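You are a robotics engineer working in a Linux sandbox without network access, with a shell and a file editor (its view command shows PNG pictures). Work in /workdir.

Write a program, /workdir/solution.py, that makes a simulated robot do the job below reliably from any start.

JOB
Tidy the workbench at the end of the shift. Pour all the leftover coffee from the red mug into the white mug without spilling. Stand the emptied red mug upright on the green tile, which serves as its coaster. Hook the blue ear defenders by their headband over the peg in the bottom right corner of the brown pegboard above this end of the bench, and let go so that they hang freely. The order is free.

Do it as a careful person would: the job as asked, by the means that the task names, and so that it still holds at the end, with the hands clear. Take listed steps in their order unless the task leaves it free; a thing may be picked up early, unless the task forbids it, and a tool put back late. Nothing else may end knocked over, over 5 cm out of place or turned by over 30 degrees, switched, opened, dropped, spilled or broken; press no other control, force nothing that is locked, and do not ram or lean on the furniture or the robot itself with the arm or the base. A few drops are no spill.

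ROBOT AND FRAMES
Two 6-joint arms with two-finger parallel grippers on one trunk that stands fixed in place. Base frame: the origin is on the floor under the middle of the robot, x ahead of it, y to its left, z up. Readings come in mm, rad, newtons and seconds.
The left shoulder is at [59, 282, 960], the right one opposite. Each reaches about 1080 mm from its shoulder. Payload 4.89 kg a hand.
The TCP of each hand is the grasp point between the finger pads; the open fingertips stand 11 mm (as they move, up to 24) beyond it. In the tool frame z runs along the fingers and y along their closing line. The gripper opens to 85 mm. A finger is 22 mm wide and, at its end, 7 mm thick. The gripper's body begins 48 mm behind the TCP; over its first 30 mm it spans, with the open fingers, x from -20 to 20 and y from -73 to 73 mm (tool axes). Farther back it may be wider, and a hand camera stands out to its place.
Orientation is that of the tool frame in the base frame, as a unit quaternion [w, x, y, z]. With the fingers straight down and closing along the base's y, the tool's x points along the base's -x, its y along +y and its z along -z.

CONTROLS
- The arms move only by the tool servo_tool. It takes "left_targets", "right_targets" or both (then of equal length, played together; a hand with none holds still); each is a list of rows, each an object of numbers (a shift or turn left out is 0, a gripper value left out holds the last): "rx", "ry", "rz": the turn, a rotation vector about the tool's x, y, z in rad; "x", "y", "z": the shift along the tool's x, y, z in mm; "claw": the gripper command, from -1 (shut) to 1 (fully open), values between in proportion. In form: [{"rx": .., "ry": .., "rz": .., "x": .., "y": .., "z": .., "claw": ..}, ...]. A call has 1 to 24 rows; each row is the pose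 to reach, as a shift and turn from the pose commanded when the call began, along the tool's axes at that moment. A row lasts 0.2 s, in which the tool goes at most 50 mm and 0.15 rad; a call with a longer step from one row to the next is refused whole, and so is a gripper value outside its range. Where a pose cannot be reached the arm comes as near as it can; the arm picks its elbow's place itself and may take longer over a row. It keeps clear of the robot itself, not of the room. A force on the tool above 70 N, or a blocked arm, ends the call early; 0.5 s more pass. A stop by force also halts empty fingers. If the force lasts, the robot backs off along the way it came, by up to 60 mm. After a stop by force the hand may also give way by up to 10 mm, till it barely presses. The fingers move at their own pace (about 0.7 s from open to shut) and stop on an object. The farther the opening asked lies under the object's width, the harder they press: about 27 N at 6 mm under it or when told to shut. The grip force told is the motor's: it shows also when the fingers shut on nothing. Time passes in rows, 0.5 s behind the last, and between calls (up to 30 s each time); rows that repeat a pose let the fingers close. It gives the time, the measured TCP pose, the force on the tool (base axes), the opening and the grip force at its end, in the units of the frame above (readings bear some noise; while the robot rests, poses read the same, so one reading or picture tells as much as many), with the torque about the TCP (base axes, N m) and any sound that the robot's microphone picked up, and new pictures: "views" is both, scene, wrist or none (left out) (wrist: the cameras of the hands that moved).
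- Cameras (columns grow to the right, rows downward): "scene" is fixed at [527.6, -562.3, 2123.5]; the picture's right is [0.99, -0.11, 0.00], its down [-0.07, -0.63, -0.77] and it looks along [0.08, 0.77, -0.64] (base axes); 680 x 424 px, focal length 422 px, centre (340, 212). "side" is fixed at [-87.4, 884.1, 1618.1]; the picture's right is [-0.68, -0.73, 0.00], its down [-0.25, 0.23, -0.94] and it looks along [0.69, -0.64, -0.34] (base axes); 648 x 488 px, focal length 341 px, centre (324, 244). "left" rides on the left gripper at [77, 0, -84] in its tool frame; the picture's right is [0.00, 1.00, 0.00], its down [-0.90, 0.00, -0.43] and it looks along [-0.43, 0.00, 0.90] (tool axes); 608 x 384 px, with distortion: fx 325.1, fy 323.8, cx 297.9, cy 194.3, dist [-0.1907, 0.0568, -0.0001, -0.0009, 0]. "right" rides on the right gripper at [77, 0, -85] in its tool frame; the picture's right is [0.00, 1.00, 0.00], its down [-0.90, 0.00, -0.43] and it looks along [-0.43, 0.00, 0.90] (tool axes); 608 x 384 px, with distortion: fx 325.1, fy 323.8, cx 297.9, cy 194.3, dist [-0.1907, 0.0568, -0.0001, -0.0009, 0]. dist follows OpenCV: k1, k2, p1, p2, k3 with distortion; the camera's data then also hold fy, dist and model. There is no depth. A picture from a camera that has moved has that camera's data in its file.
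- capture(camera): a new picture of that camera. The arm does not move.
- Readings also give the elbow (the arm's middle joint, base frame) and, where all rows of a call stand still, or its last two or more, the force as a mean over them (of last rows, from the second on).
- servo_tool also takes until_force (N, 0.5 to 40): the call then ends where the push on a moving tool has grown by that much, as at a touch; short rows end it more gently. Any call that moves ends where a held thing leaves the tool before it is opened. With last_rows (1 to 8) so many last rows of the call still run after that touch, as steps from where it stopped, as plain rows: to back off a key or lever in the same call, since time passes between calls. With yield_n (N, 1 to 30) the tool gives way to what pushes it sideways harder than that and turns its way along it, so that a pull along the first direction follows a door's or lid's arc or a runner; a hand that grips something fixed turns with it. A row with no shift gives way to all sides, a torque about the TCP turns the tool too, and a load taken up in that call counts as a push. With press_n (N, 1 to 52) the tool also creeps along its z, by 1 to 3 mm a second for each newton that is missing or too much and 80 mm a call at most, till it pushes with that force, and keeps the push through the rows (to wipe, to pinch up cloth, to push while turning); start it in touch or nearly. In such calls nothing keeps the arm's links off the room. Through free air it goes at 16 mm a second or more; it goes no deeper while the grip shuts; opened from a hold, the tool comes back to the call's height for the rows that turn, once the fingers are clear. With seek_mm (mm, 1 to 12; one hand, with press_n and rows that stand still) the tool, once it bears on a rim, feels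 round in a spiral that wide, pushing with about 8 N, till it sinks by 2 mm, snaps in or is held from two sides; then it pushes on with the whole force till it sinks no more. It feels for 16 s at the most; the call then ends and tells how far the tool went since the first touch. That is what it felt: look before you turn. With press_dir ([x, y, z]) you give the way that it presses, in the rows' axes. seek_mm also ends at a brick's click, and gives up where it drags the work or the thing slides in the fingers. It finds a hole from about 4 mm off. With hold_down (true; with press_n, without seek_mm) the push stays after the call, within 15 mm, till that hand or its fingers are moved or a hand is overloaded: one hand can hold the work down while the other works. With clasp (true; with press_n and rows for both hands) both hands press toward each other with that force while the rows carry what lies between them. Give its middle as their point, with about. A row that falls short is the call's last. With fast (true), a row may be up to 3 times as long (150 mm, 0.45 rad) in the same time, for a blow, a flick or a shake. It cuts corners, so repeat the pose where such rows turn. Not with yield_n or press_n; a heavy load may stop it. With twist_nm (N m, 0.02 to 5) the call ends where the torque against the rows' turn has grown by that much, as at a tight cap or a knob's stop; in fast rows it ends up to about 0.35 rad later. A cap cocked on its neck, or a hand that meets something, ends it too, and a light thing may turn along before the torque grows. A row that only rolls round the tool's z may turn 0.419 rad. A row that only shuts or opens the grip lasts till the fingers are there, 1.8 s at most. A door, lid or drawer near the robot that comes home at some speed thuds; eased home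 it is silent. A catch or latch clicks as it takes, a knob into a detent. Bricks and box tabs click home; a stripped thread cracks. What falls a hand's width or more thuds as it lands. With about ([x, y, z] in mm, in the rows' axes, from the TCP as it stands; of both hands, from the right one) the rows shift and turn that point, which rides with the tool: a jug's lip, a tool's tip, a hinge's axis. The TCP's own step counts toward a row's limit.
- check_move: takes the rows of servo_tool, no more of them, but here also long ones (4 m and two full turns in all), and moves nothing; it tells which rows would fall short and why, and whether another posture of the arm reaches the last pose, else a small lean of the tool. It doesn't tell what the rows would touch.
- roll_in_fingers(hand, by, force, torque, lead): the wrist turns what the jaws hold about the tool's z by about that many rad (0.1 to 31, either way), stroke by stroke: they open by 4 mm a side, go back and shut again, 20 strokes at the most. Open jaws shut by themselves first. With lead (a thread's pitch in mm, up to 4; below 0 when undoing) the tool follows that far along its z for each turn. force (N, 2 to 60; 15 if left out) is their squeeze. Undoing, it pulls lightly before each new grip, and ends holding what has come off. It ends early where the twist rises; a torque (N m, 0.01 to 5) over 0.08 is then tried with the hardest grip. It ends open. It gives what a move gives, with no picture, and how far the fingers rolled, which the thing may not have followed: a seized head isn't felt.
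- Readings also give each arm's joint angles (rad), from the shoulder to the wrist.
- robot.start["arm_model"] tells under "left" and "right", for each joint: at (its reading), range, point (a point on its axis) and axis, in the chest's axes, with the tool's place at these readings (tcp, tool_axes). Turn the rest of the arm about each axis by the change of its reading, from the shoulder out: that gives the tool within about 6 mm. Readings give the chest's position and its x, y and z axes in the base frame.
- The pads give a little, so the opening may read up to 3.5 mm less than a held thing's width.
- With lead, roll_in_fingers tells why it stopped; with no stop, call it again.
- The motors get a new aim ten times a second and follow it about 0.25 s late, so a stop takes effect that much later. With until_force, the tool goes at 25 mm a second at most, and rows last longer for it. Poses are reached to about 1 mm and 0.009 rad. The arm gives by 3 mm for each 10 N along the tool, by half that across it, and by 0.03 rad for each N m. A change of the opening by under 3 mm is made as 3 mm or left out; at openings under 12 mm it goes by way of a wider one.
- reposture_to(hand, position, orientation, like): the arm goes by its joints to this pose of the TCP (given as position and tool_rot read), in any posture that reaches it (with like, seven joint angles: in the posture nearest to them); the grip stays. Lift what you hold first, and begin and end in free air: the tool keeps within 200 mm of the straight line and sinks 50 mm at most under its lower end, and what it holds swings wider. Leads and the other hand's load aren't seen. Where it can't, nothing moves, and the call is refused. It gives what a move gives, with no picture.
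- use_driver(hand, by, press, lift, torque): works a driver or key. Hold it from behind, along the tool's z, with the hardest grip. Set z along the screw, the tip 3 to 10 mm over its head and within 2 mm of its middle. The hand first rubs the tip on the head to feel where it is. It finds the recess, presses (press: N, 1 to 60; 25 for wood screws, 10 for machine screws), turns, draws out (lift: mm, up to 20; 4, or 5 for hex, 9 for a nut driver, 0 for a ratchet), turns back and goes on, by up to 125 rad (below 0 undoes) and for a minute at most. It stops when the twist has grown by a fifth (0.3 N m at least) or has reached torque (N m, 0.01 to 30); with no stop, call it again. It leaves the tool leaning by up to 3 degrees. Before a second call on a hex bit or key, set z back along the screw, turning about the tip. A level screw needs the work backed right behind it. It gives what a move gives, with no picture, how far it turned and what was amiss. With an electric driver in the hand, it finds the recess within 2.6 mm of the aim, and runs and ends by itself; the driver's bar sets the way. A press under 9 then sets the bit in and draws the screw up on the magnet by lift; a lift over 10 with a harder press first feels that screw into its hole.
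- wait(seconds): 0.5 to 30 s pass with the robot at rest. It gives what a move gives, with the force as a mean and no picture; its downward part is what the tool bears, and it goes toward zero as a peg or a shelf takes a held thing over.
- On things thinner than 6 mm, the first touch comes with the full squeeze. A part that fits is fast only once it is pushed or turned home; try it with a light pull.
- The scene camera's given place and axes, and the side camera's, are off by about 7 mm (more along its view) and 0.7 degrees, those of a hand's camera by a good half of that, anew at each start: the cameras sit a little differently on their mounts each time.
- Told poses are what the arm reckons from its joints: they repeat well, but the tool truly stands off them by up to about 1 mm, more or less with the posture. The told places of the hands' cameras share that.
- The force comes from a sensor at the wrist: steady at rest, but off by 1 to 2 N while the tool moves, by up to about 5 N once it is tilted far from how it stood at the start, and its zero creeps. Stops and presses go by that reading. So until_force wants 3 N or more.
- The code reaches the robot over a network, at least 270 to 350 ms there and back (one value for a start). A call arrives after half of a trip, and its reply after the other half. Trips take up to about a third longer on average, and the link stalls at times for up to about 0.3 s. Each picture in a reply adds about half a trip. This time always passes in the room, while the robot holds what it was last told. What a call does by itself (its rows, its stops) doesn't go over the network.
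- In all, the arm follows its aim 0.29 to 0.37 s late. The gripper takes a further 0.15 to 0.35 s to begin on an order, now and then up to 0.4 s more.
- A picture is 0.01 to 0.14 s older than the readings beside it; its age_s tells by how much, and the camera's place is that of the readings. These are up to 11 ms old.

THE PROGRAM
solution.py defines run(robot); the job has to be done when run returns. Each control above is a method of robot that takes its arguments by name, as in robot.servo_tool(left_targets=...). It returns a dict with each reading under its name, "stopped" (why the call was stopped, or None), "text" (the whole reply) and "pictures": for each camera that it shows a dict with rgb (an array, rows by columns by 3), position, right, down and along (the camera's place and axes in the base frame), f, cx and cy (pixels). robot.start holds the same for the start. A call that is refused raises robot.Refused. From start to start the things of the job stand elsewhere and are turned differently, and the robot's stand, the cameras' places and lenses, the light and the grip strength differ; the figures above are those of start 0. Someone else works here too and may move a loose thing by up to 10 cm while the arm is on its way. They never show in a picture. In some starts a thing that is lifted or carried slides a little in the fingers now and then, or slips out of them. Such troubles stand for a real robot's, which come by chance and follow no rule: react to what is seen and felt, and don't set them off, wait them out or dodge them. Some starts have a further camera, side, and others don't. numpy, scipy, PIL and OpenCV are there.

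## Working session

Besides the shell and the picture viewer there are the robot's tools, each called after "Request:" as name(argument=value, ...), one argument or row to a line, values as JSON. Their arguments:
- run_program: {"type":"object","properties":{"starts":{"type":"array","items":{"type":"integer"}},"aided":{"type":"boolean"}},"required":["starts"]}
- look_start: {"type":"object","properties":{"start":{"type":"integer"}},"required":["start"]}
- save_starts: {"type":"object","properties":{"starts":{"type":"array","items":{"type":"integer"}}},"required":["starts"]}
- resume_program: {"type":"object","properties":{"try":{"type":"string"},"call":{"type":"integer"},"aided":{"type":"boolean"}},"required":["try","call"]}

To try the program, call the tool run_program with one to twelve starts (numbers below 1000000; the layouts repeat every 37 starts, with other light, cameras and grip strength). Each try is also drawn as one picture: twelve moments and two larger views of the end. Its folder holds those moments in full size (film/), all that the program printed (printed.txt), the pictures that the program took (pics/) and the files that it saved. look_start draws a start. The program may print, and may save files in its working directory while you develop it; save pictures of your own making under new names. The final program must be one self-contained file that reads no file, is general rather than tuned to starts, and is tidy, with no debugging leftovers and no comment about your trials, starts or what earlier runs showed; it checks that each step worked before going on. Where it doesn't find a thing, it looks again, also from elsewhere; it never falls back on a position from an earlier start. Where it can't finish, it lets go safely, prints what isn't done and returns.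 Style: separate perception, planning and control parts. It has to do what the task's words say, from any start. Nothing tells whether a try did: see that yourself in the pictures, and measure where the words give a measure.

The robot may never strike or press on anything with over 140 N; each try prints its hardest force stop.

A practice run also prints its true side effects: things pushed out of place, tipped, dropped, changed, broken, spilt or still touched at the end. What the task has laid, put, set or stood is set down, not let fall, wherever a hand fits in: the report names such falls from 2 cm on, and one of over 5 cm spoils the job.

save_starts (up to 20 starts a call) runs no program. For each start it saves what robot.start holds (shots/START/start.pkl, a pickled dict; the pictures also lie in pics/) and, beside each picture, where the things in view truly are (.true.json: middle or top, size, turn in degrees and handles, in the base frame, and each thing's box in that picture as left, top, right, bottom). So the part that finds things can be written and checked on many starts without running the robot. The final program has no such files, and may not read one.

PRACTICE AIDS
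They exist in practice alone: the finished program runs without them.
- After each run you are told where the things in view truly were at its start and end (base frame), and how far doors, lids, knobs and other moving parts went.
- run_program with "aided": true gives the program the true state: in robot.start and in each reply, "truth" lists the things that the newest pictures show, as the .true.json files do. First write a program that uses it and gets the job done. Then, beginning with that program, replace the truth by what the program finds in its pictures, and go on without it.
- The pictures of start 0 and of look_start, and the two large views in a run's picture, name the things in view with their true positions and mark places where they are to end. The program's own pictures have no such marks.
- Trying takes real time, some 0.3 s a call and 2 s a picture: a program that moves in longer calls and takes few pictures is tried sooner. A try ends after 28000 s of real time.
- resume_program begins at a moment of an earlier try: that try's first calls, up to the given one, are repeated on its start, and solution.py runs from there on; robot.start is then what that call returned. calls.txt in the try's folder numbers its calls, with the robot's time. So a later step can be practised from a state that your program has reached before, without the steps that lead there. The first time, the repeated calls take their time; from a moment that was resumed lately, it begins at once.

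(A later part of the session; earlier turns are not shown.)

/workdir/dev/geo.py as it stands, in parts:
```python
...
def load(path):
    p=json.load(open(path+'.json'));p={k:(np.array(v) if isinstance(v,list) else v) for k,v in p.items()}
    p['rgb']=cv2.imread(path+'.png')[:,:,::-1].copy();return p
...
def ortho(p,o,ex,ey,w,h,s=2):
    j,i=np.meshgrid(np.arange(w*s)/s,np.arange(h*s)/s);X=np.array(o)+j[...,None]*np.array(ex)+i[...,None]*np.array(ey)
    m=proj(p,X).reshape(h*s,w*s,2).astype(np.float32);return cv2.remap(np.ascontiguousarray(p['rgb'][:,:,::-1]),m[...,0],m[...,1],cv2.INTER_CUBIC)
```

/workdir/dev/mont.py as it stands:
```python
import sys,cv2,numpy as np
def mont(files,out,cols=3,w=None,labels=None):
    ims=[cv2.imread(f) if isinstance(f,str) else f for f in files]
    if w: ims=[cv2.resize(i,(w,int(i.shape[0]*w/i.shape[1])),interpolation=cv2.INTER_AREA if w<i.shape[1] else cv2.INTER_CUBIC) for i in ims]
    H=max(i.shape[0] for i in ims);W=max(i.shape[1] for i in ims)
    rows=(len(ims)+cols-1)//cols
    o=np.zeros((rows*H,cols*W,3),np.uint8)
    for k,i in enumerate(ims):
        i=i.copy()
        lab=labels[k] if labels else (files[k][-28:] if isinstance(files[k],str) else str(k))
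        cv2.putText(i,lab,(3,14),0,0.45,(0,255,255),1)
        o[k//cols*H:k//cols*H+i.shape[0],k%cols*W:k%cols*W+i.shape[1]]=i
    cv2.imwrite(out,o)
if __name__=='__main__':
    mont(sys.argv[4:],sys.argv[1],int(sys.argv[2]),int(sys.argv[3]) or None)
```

View /tmp/m1.png

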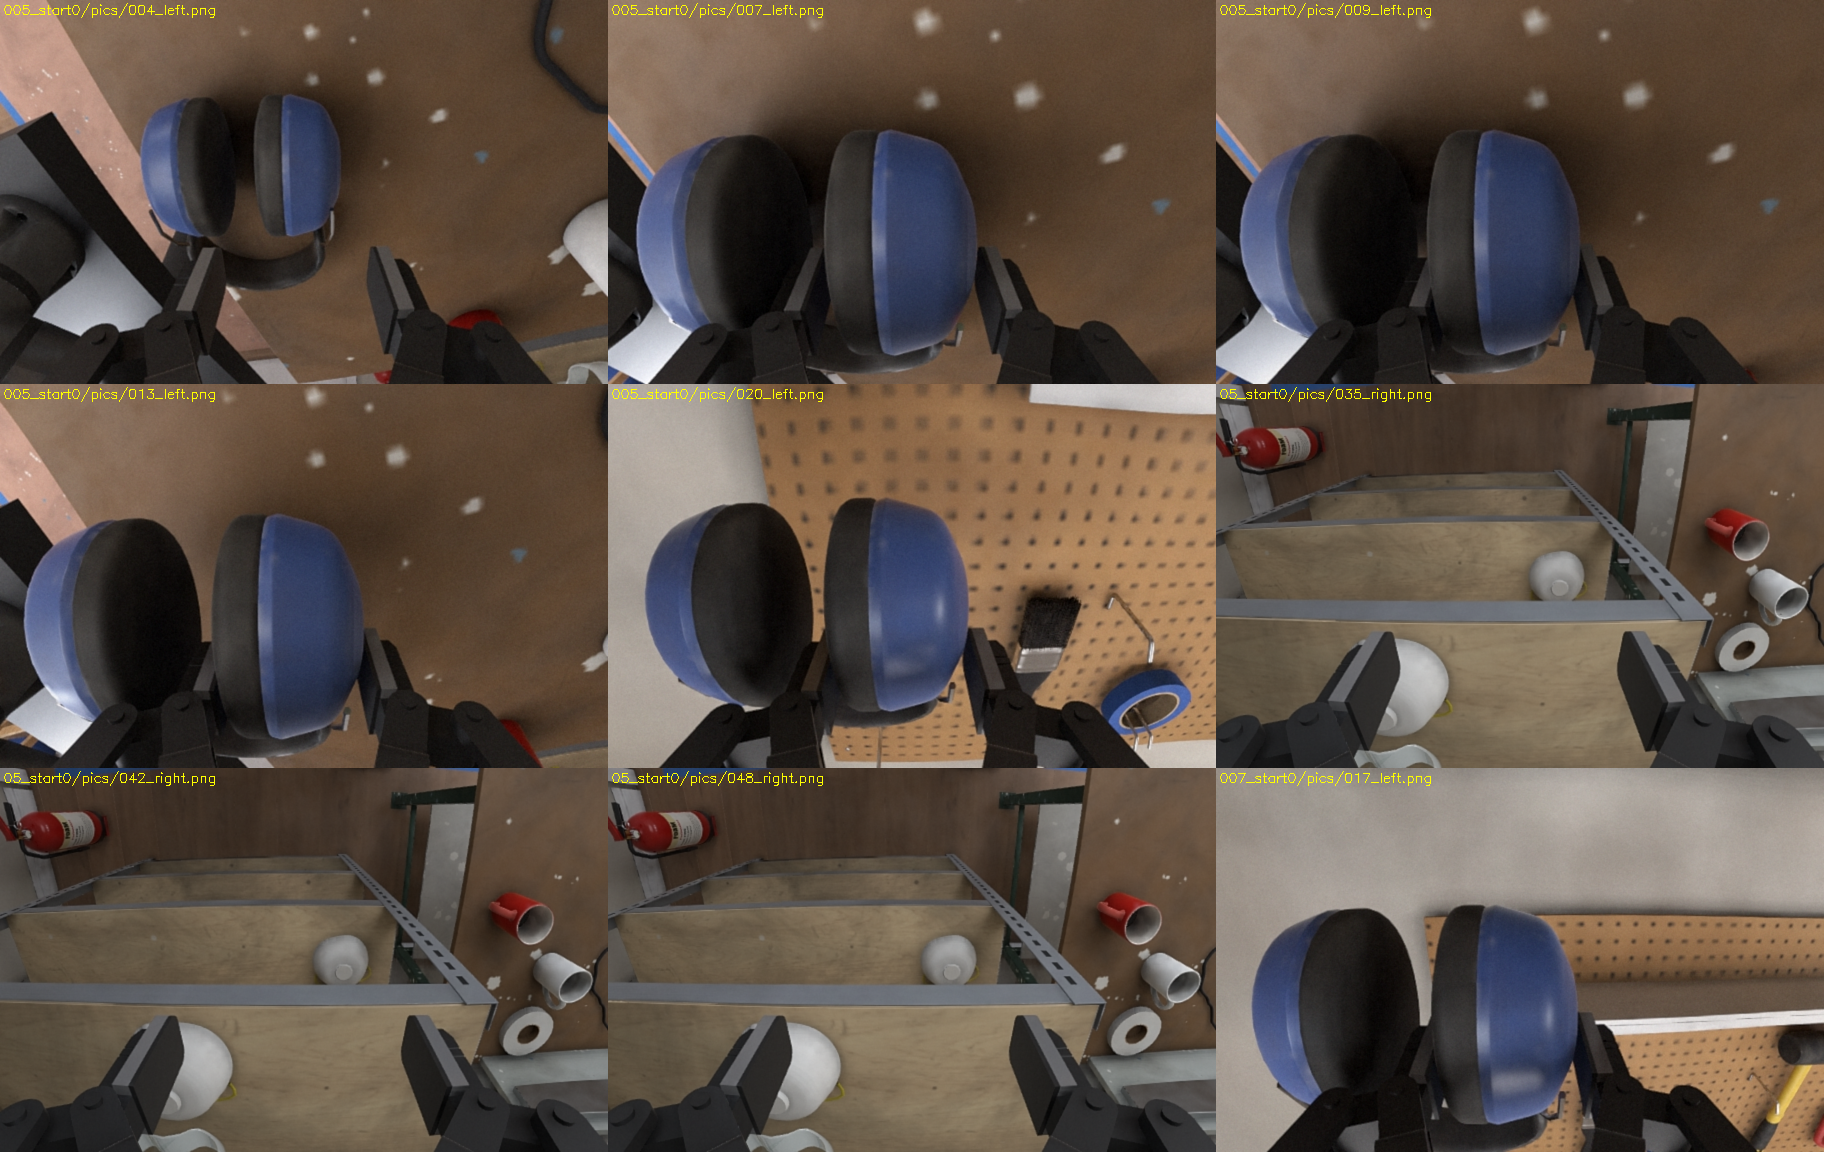

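View /tmp/m2.png

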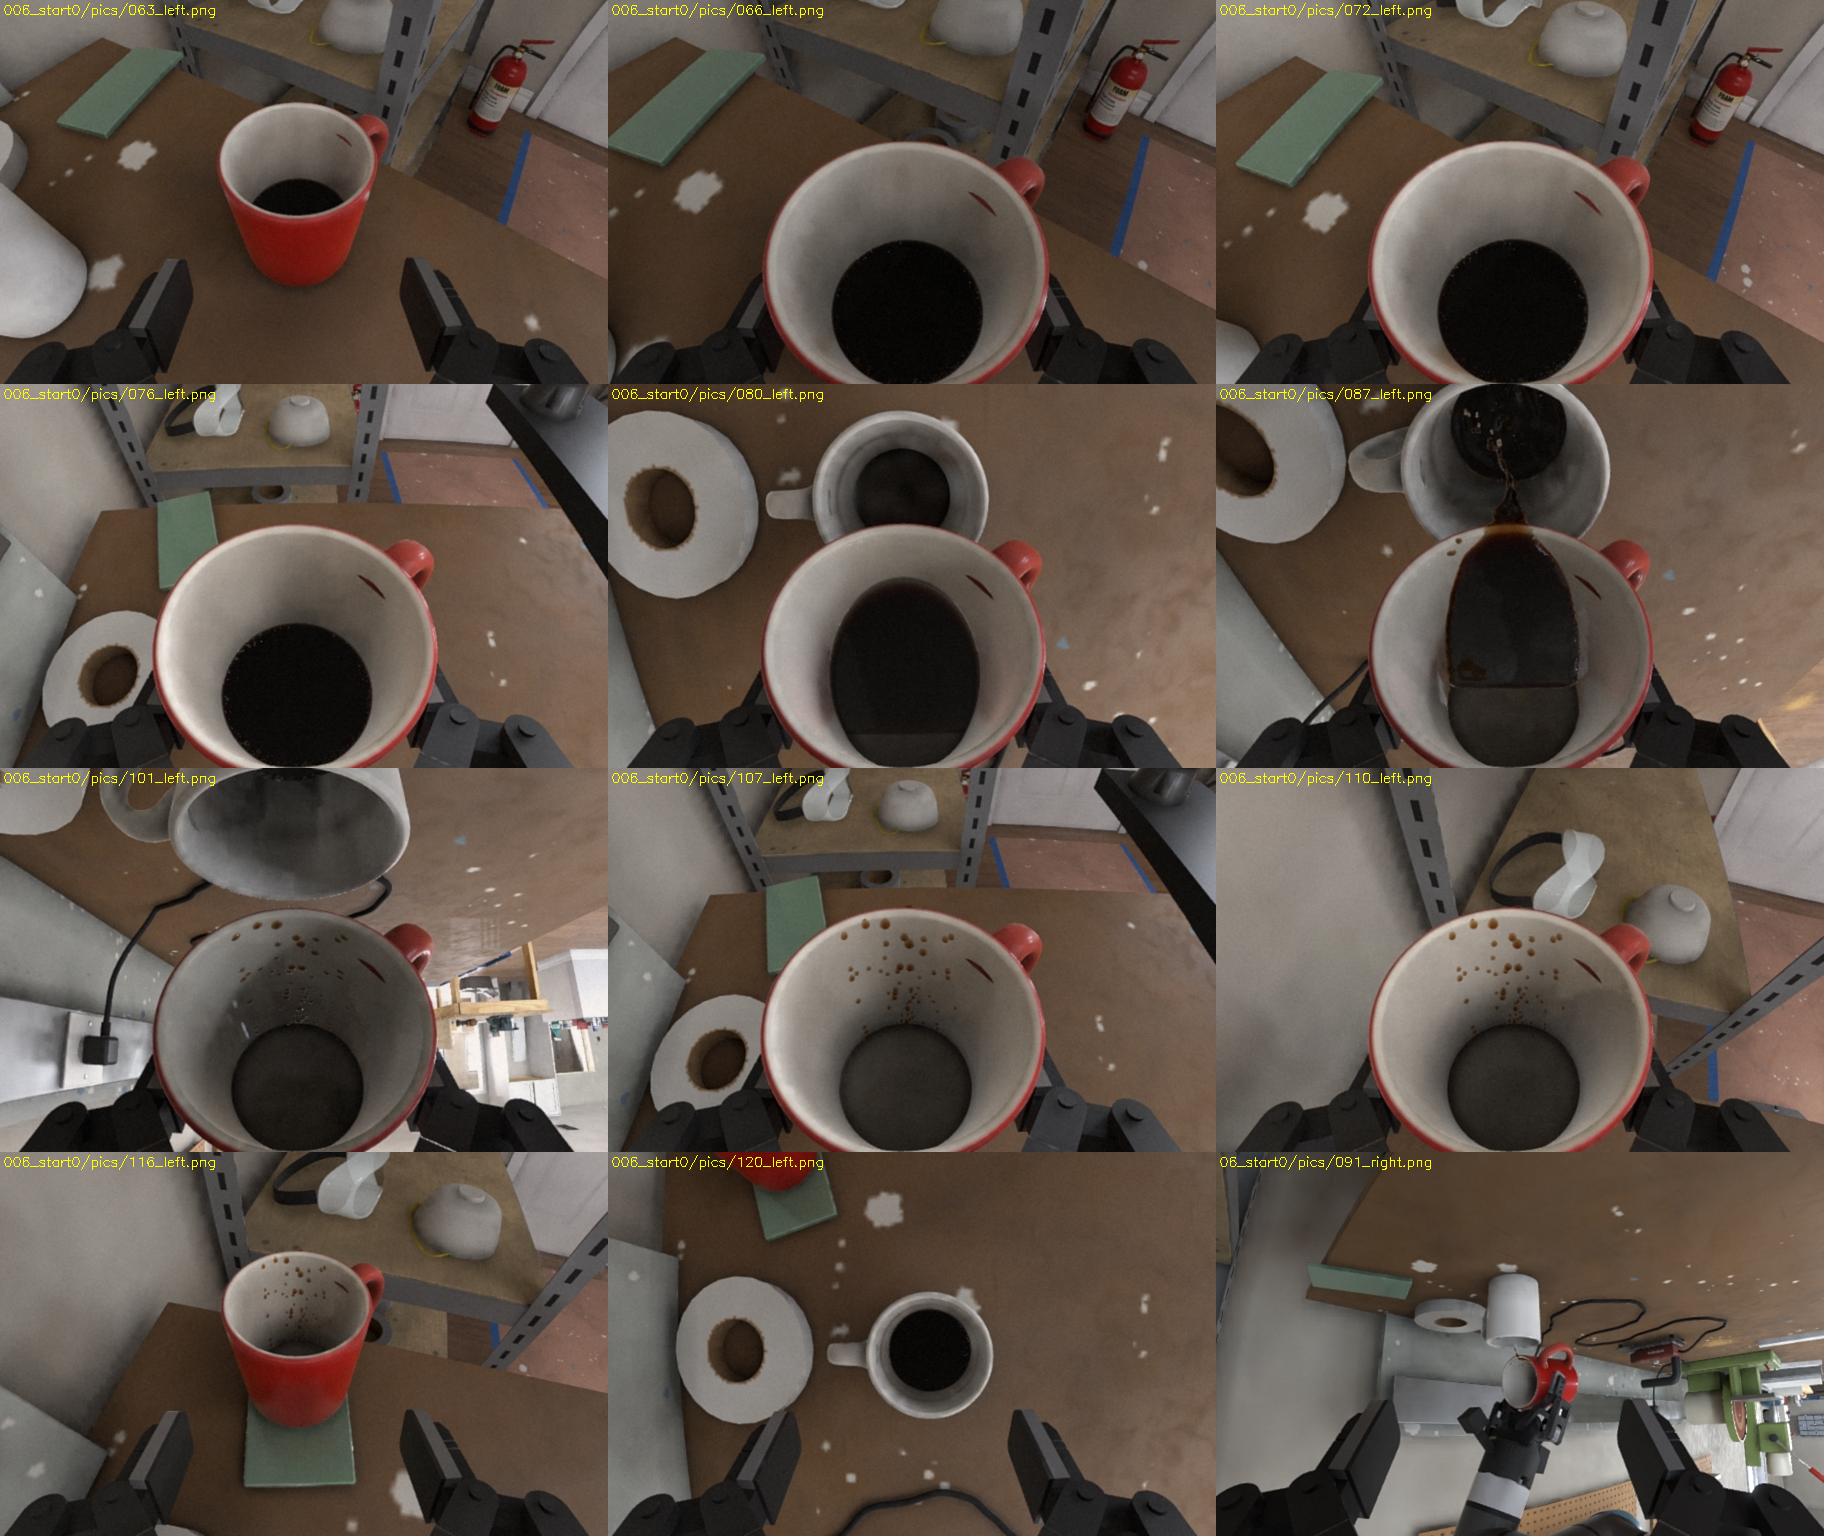

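```bash
cd /workdir; cat > /tmp/a.py <<'E'
import sys;sys.path.insert(0,'dev')
from geo import *
s=pickle.load(open('shots/0/start.pkl','rb'))
print(s.keys())
m=s['arm_model']['left']
print(m if not isinstance(m,dict) else {k:v for k,v in m.items()})
print({k:(v if not hasattr(v,'shape') or v.size<10 else v.shape) for k,v in s['pictures']['left'].items()})
print(s['left_tool_rot'],s['left_position'],s['left_joint angles'])
ims=[];lab=[]
for i in range(37):
    s=pickle.load(open(f'shots/{i}/start.pkl','rb'))
    t=json.load(open(f'shots/{i}/pics/000_scene.true.json'))['things']
    r=t[0];y=np.radians(r['yaw']);c=np.array([r['centre'][0]-19*np.cos(y),r['centre'][1]-19*np.sin(y),955])
    side='right' if i in(5,8,19,29) else 'left'
    p=load(f'shots/{i}/pics/000_{side}')
    o=ortho(p,c-[60,60,0],[1,0,0],[0,1,0],120,120,2)
    d=p['position']-c
    # mark where the centre of a surface at depth 20,40,60 would appear
    for h,col in((20,(0,255,0)),(40,(0,255,255)),(60,(0,0,255))):
        k=d[2]/(d[2]+95-h);cc=d[:2]*(1-k)
        cv2.circle(o,(int((60+cc[0])*2),int((60+cc[1])*2)),int(35*k*2),col,1)
    ims.append(o);lab.append(str(i))
mont(ims,'/tmp/m1.png',8,labels=lab)
E
python3 /tmp/a.py
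```

```text
dict_keys(['stopped', 'text', 'time_s', 'left_position', 'left_tool_rot', 'left_contact_force', 'left_moment', 'left_gripper_width', 'left_grip_force', 'left_joint angles', 'left_elbow', 'right_position', 'right_tool_rot', 'right_contact_force', 'right_moment', 'right_gripper_width', 'right_grip_force', 'right_joint angles', 'right_elbow', 'chest position', 'chest axes', 'pictures', 'arm_model'])
{'at': [0.00908, -0.06632, 0.0, 1.41215, 1.34617, 1.57027, 0.00995], 'range': [[-2.96706, 2.96706], [-1.65806, 1.95477], [0.0, 0.0], [0.03491, 2.86234], [-1.15192, 4.76475], [-2.96706, 2.96706], [-3.05433, 3.05433]], 'point': [[60.0, 420.0, 0.0], [58.8, 282.0, 0.0], [58.8, 282.0, 0.0], [31.8, 413.3, 424.1], [413.9, 409.8, 511.5], [412.8, 282.8, 511.5], [512.8, 281.9, 411.5]], 'axis': [[0.0, 0.0, -1.0], [0.009, 1.0, 0.0], [0.0, 0.0, 0.0], [0.009, 1.0, 0.0], [-0.009, -1.0, 0.0], [1.0, -0.009, 0.0003], [-0.0003, 0.0004, 1.0]], 'slides': [False, False, False, False, False, False, False], 'tcp': [512.8, 281.8, 269.4], 'tool_axes': [[-1.0, -0.001, -0.0003], [-0.001, 1.0, -0.0004], [0.0003, -0.0004, -1.0]]}
{'position': array([ 436.1,  281.8, 1314.2]), 'right': array([-1.9e-03,  1.0e+00, -3.0e-04]), 'down': array([0.9027, 0.0018, 0.4303]), 'along': array([ 4.303e-01,  6.000e-04, -9.027e-01]), 'f': 325.1, 'cx': 297.9, 'cy': 194.3, 'fy': 323.8, 'dist': array([-1.907e-01,  5.680e-02, -1.000e-04, -9.000e-04,  0.000e+00]), 'model': 'radial', 'age_s': 0.047, 'rgb': (384, 608, 3)}
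[0.0, -0.001, 1.0, 0.0] [512.7, 281.9, 1229.4] [0.009, -0.066, 0.0, 1.412, 1.346, 1.571, 0.01]
```

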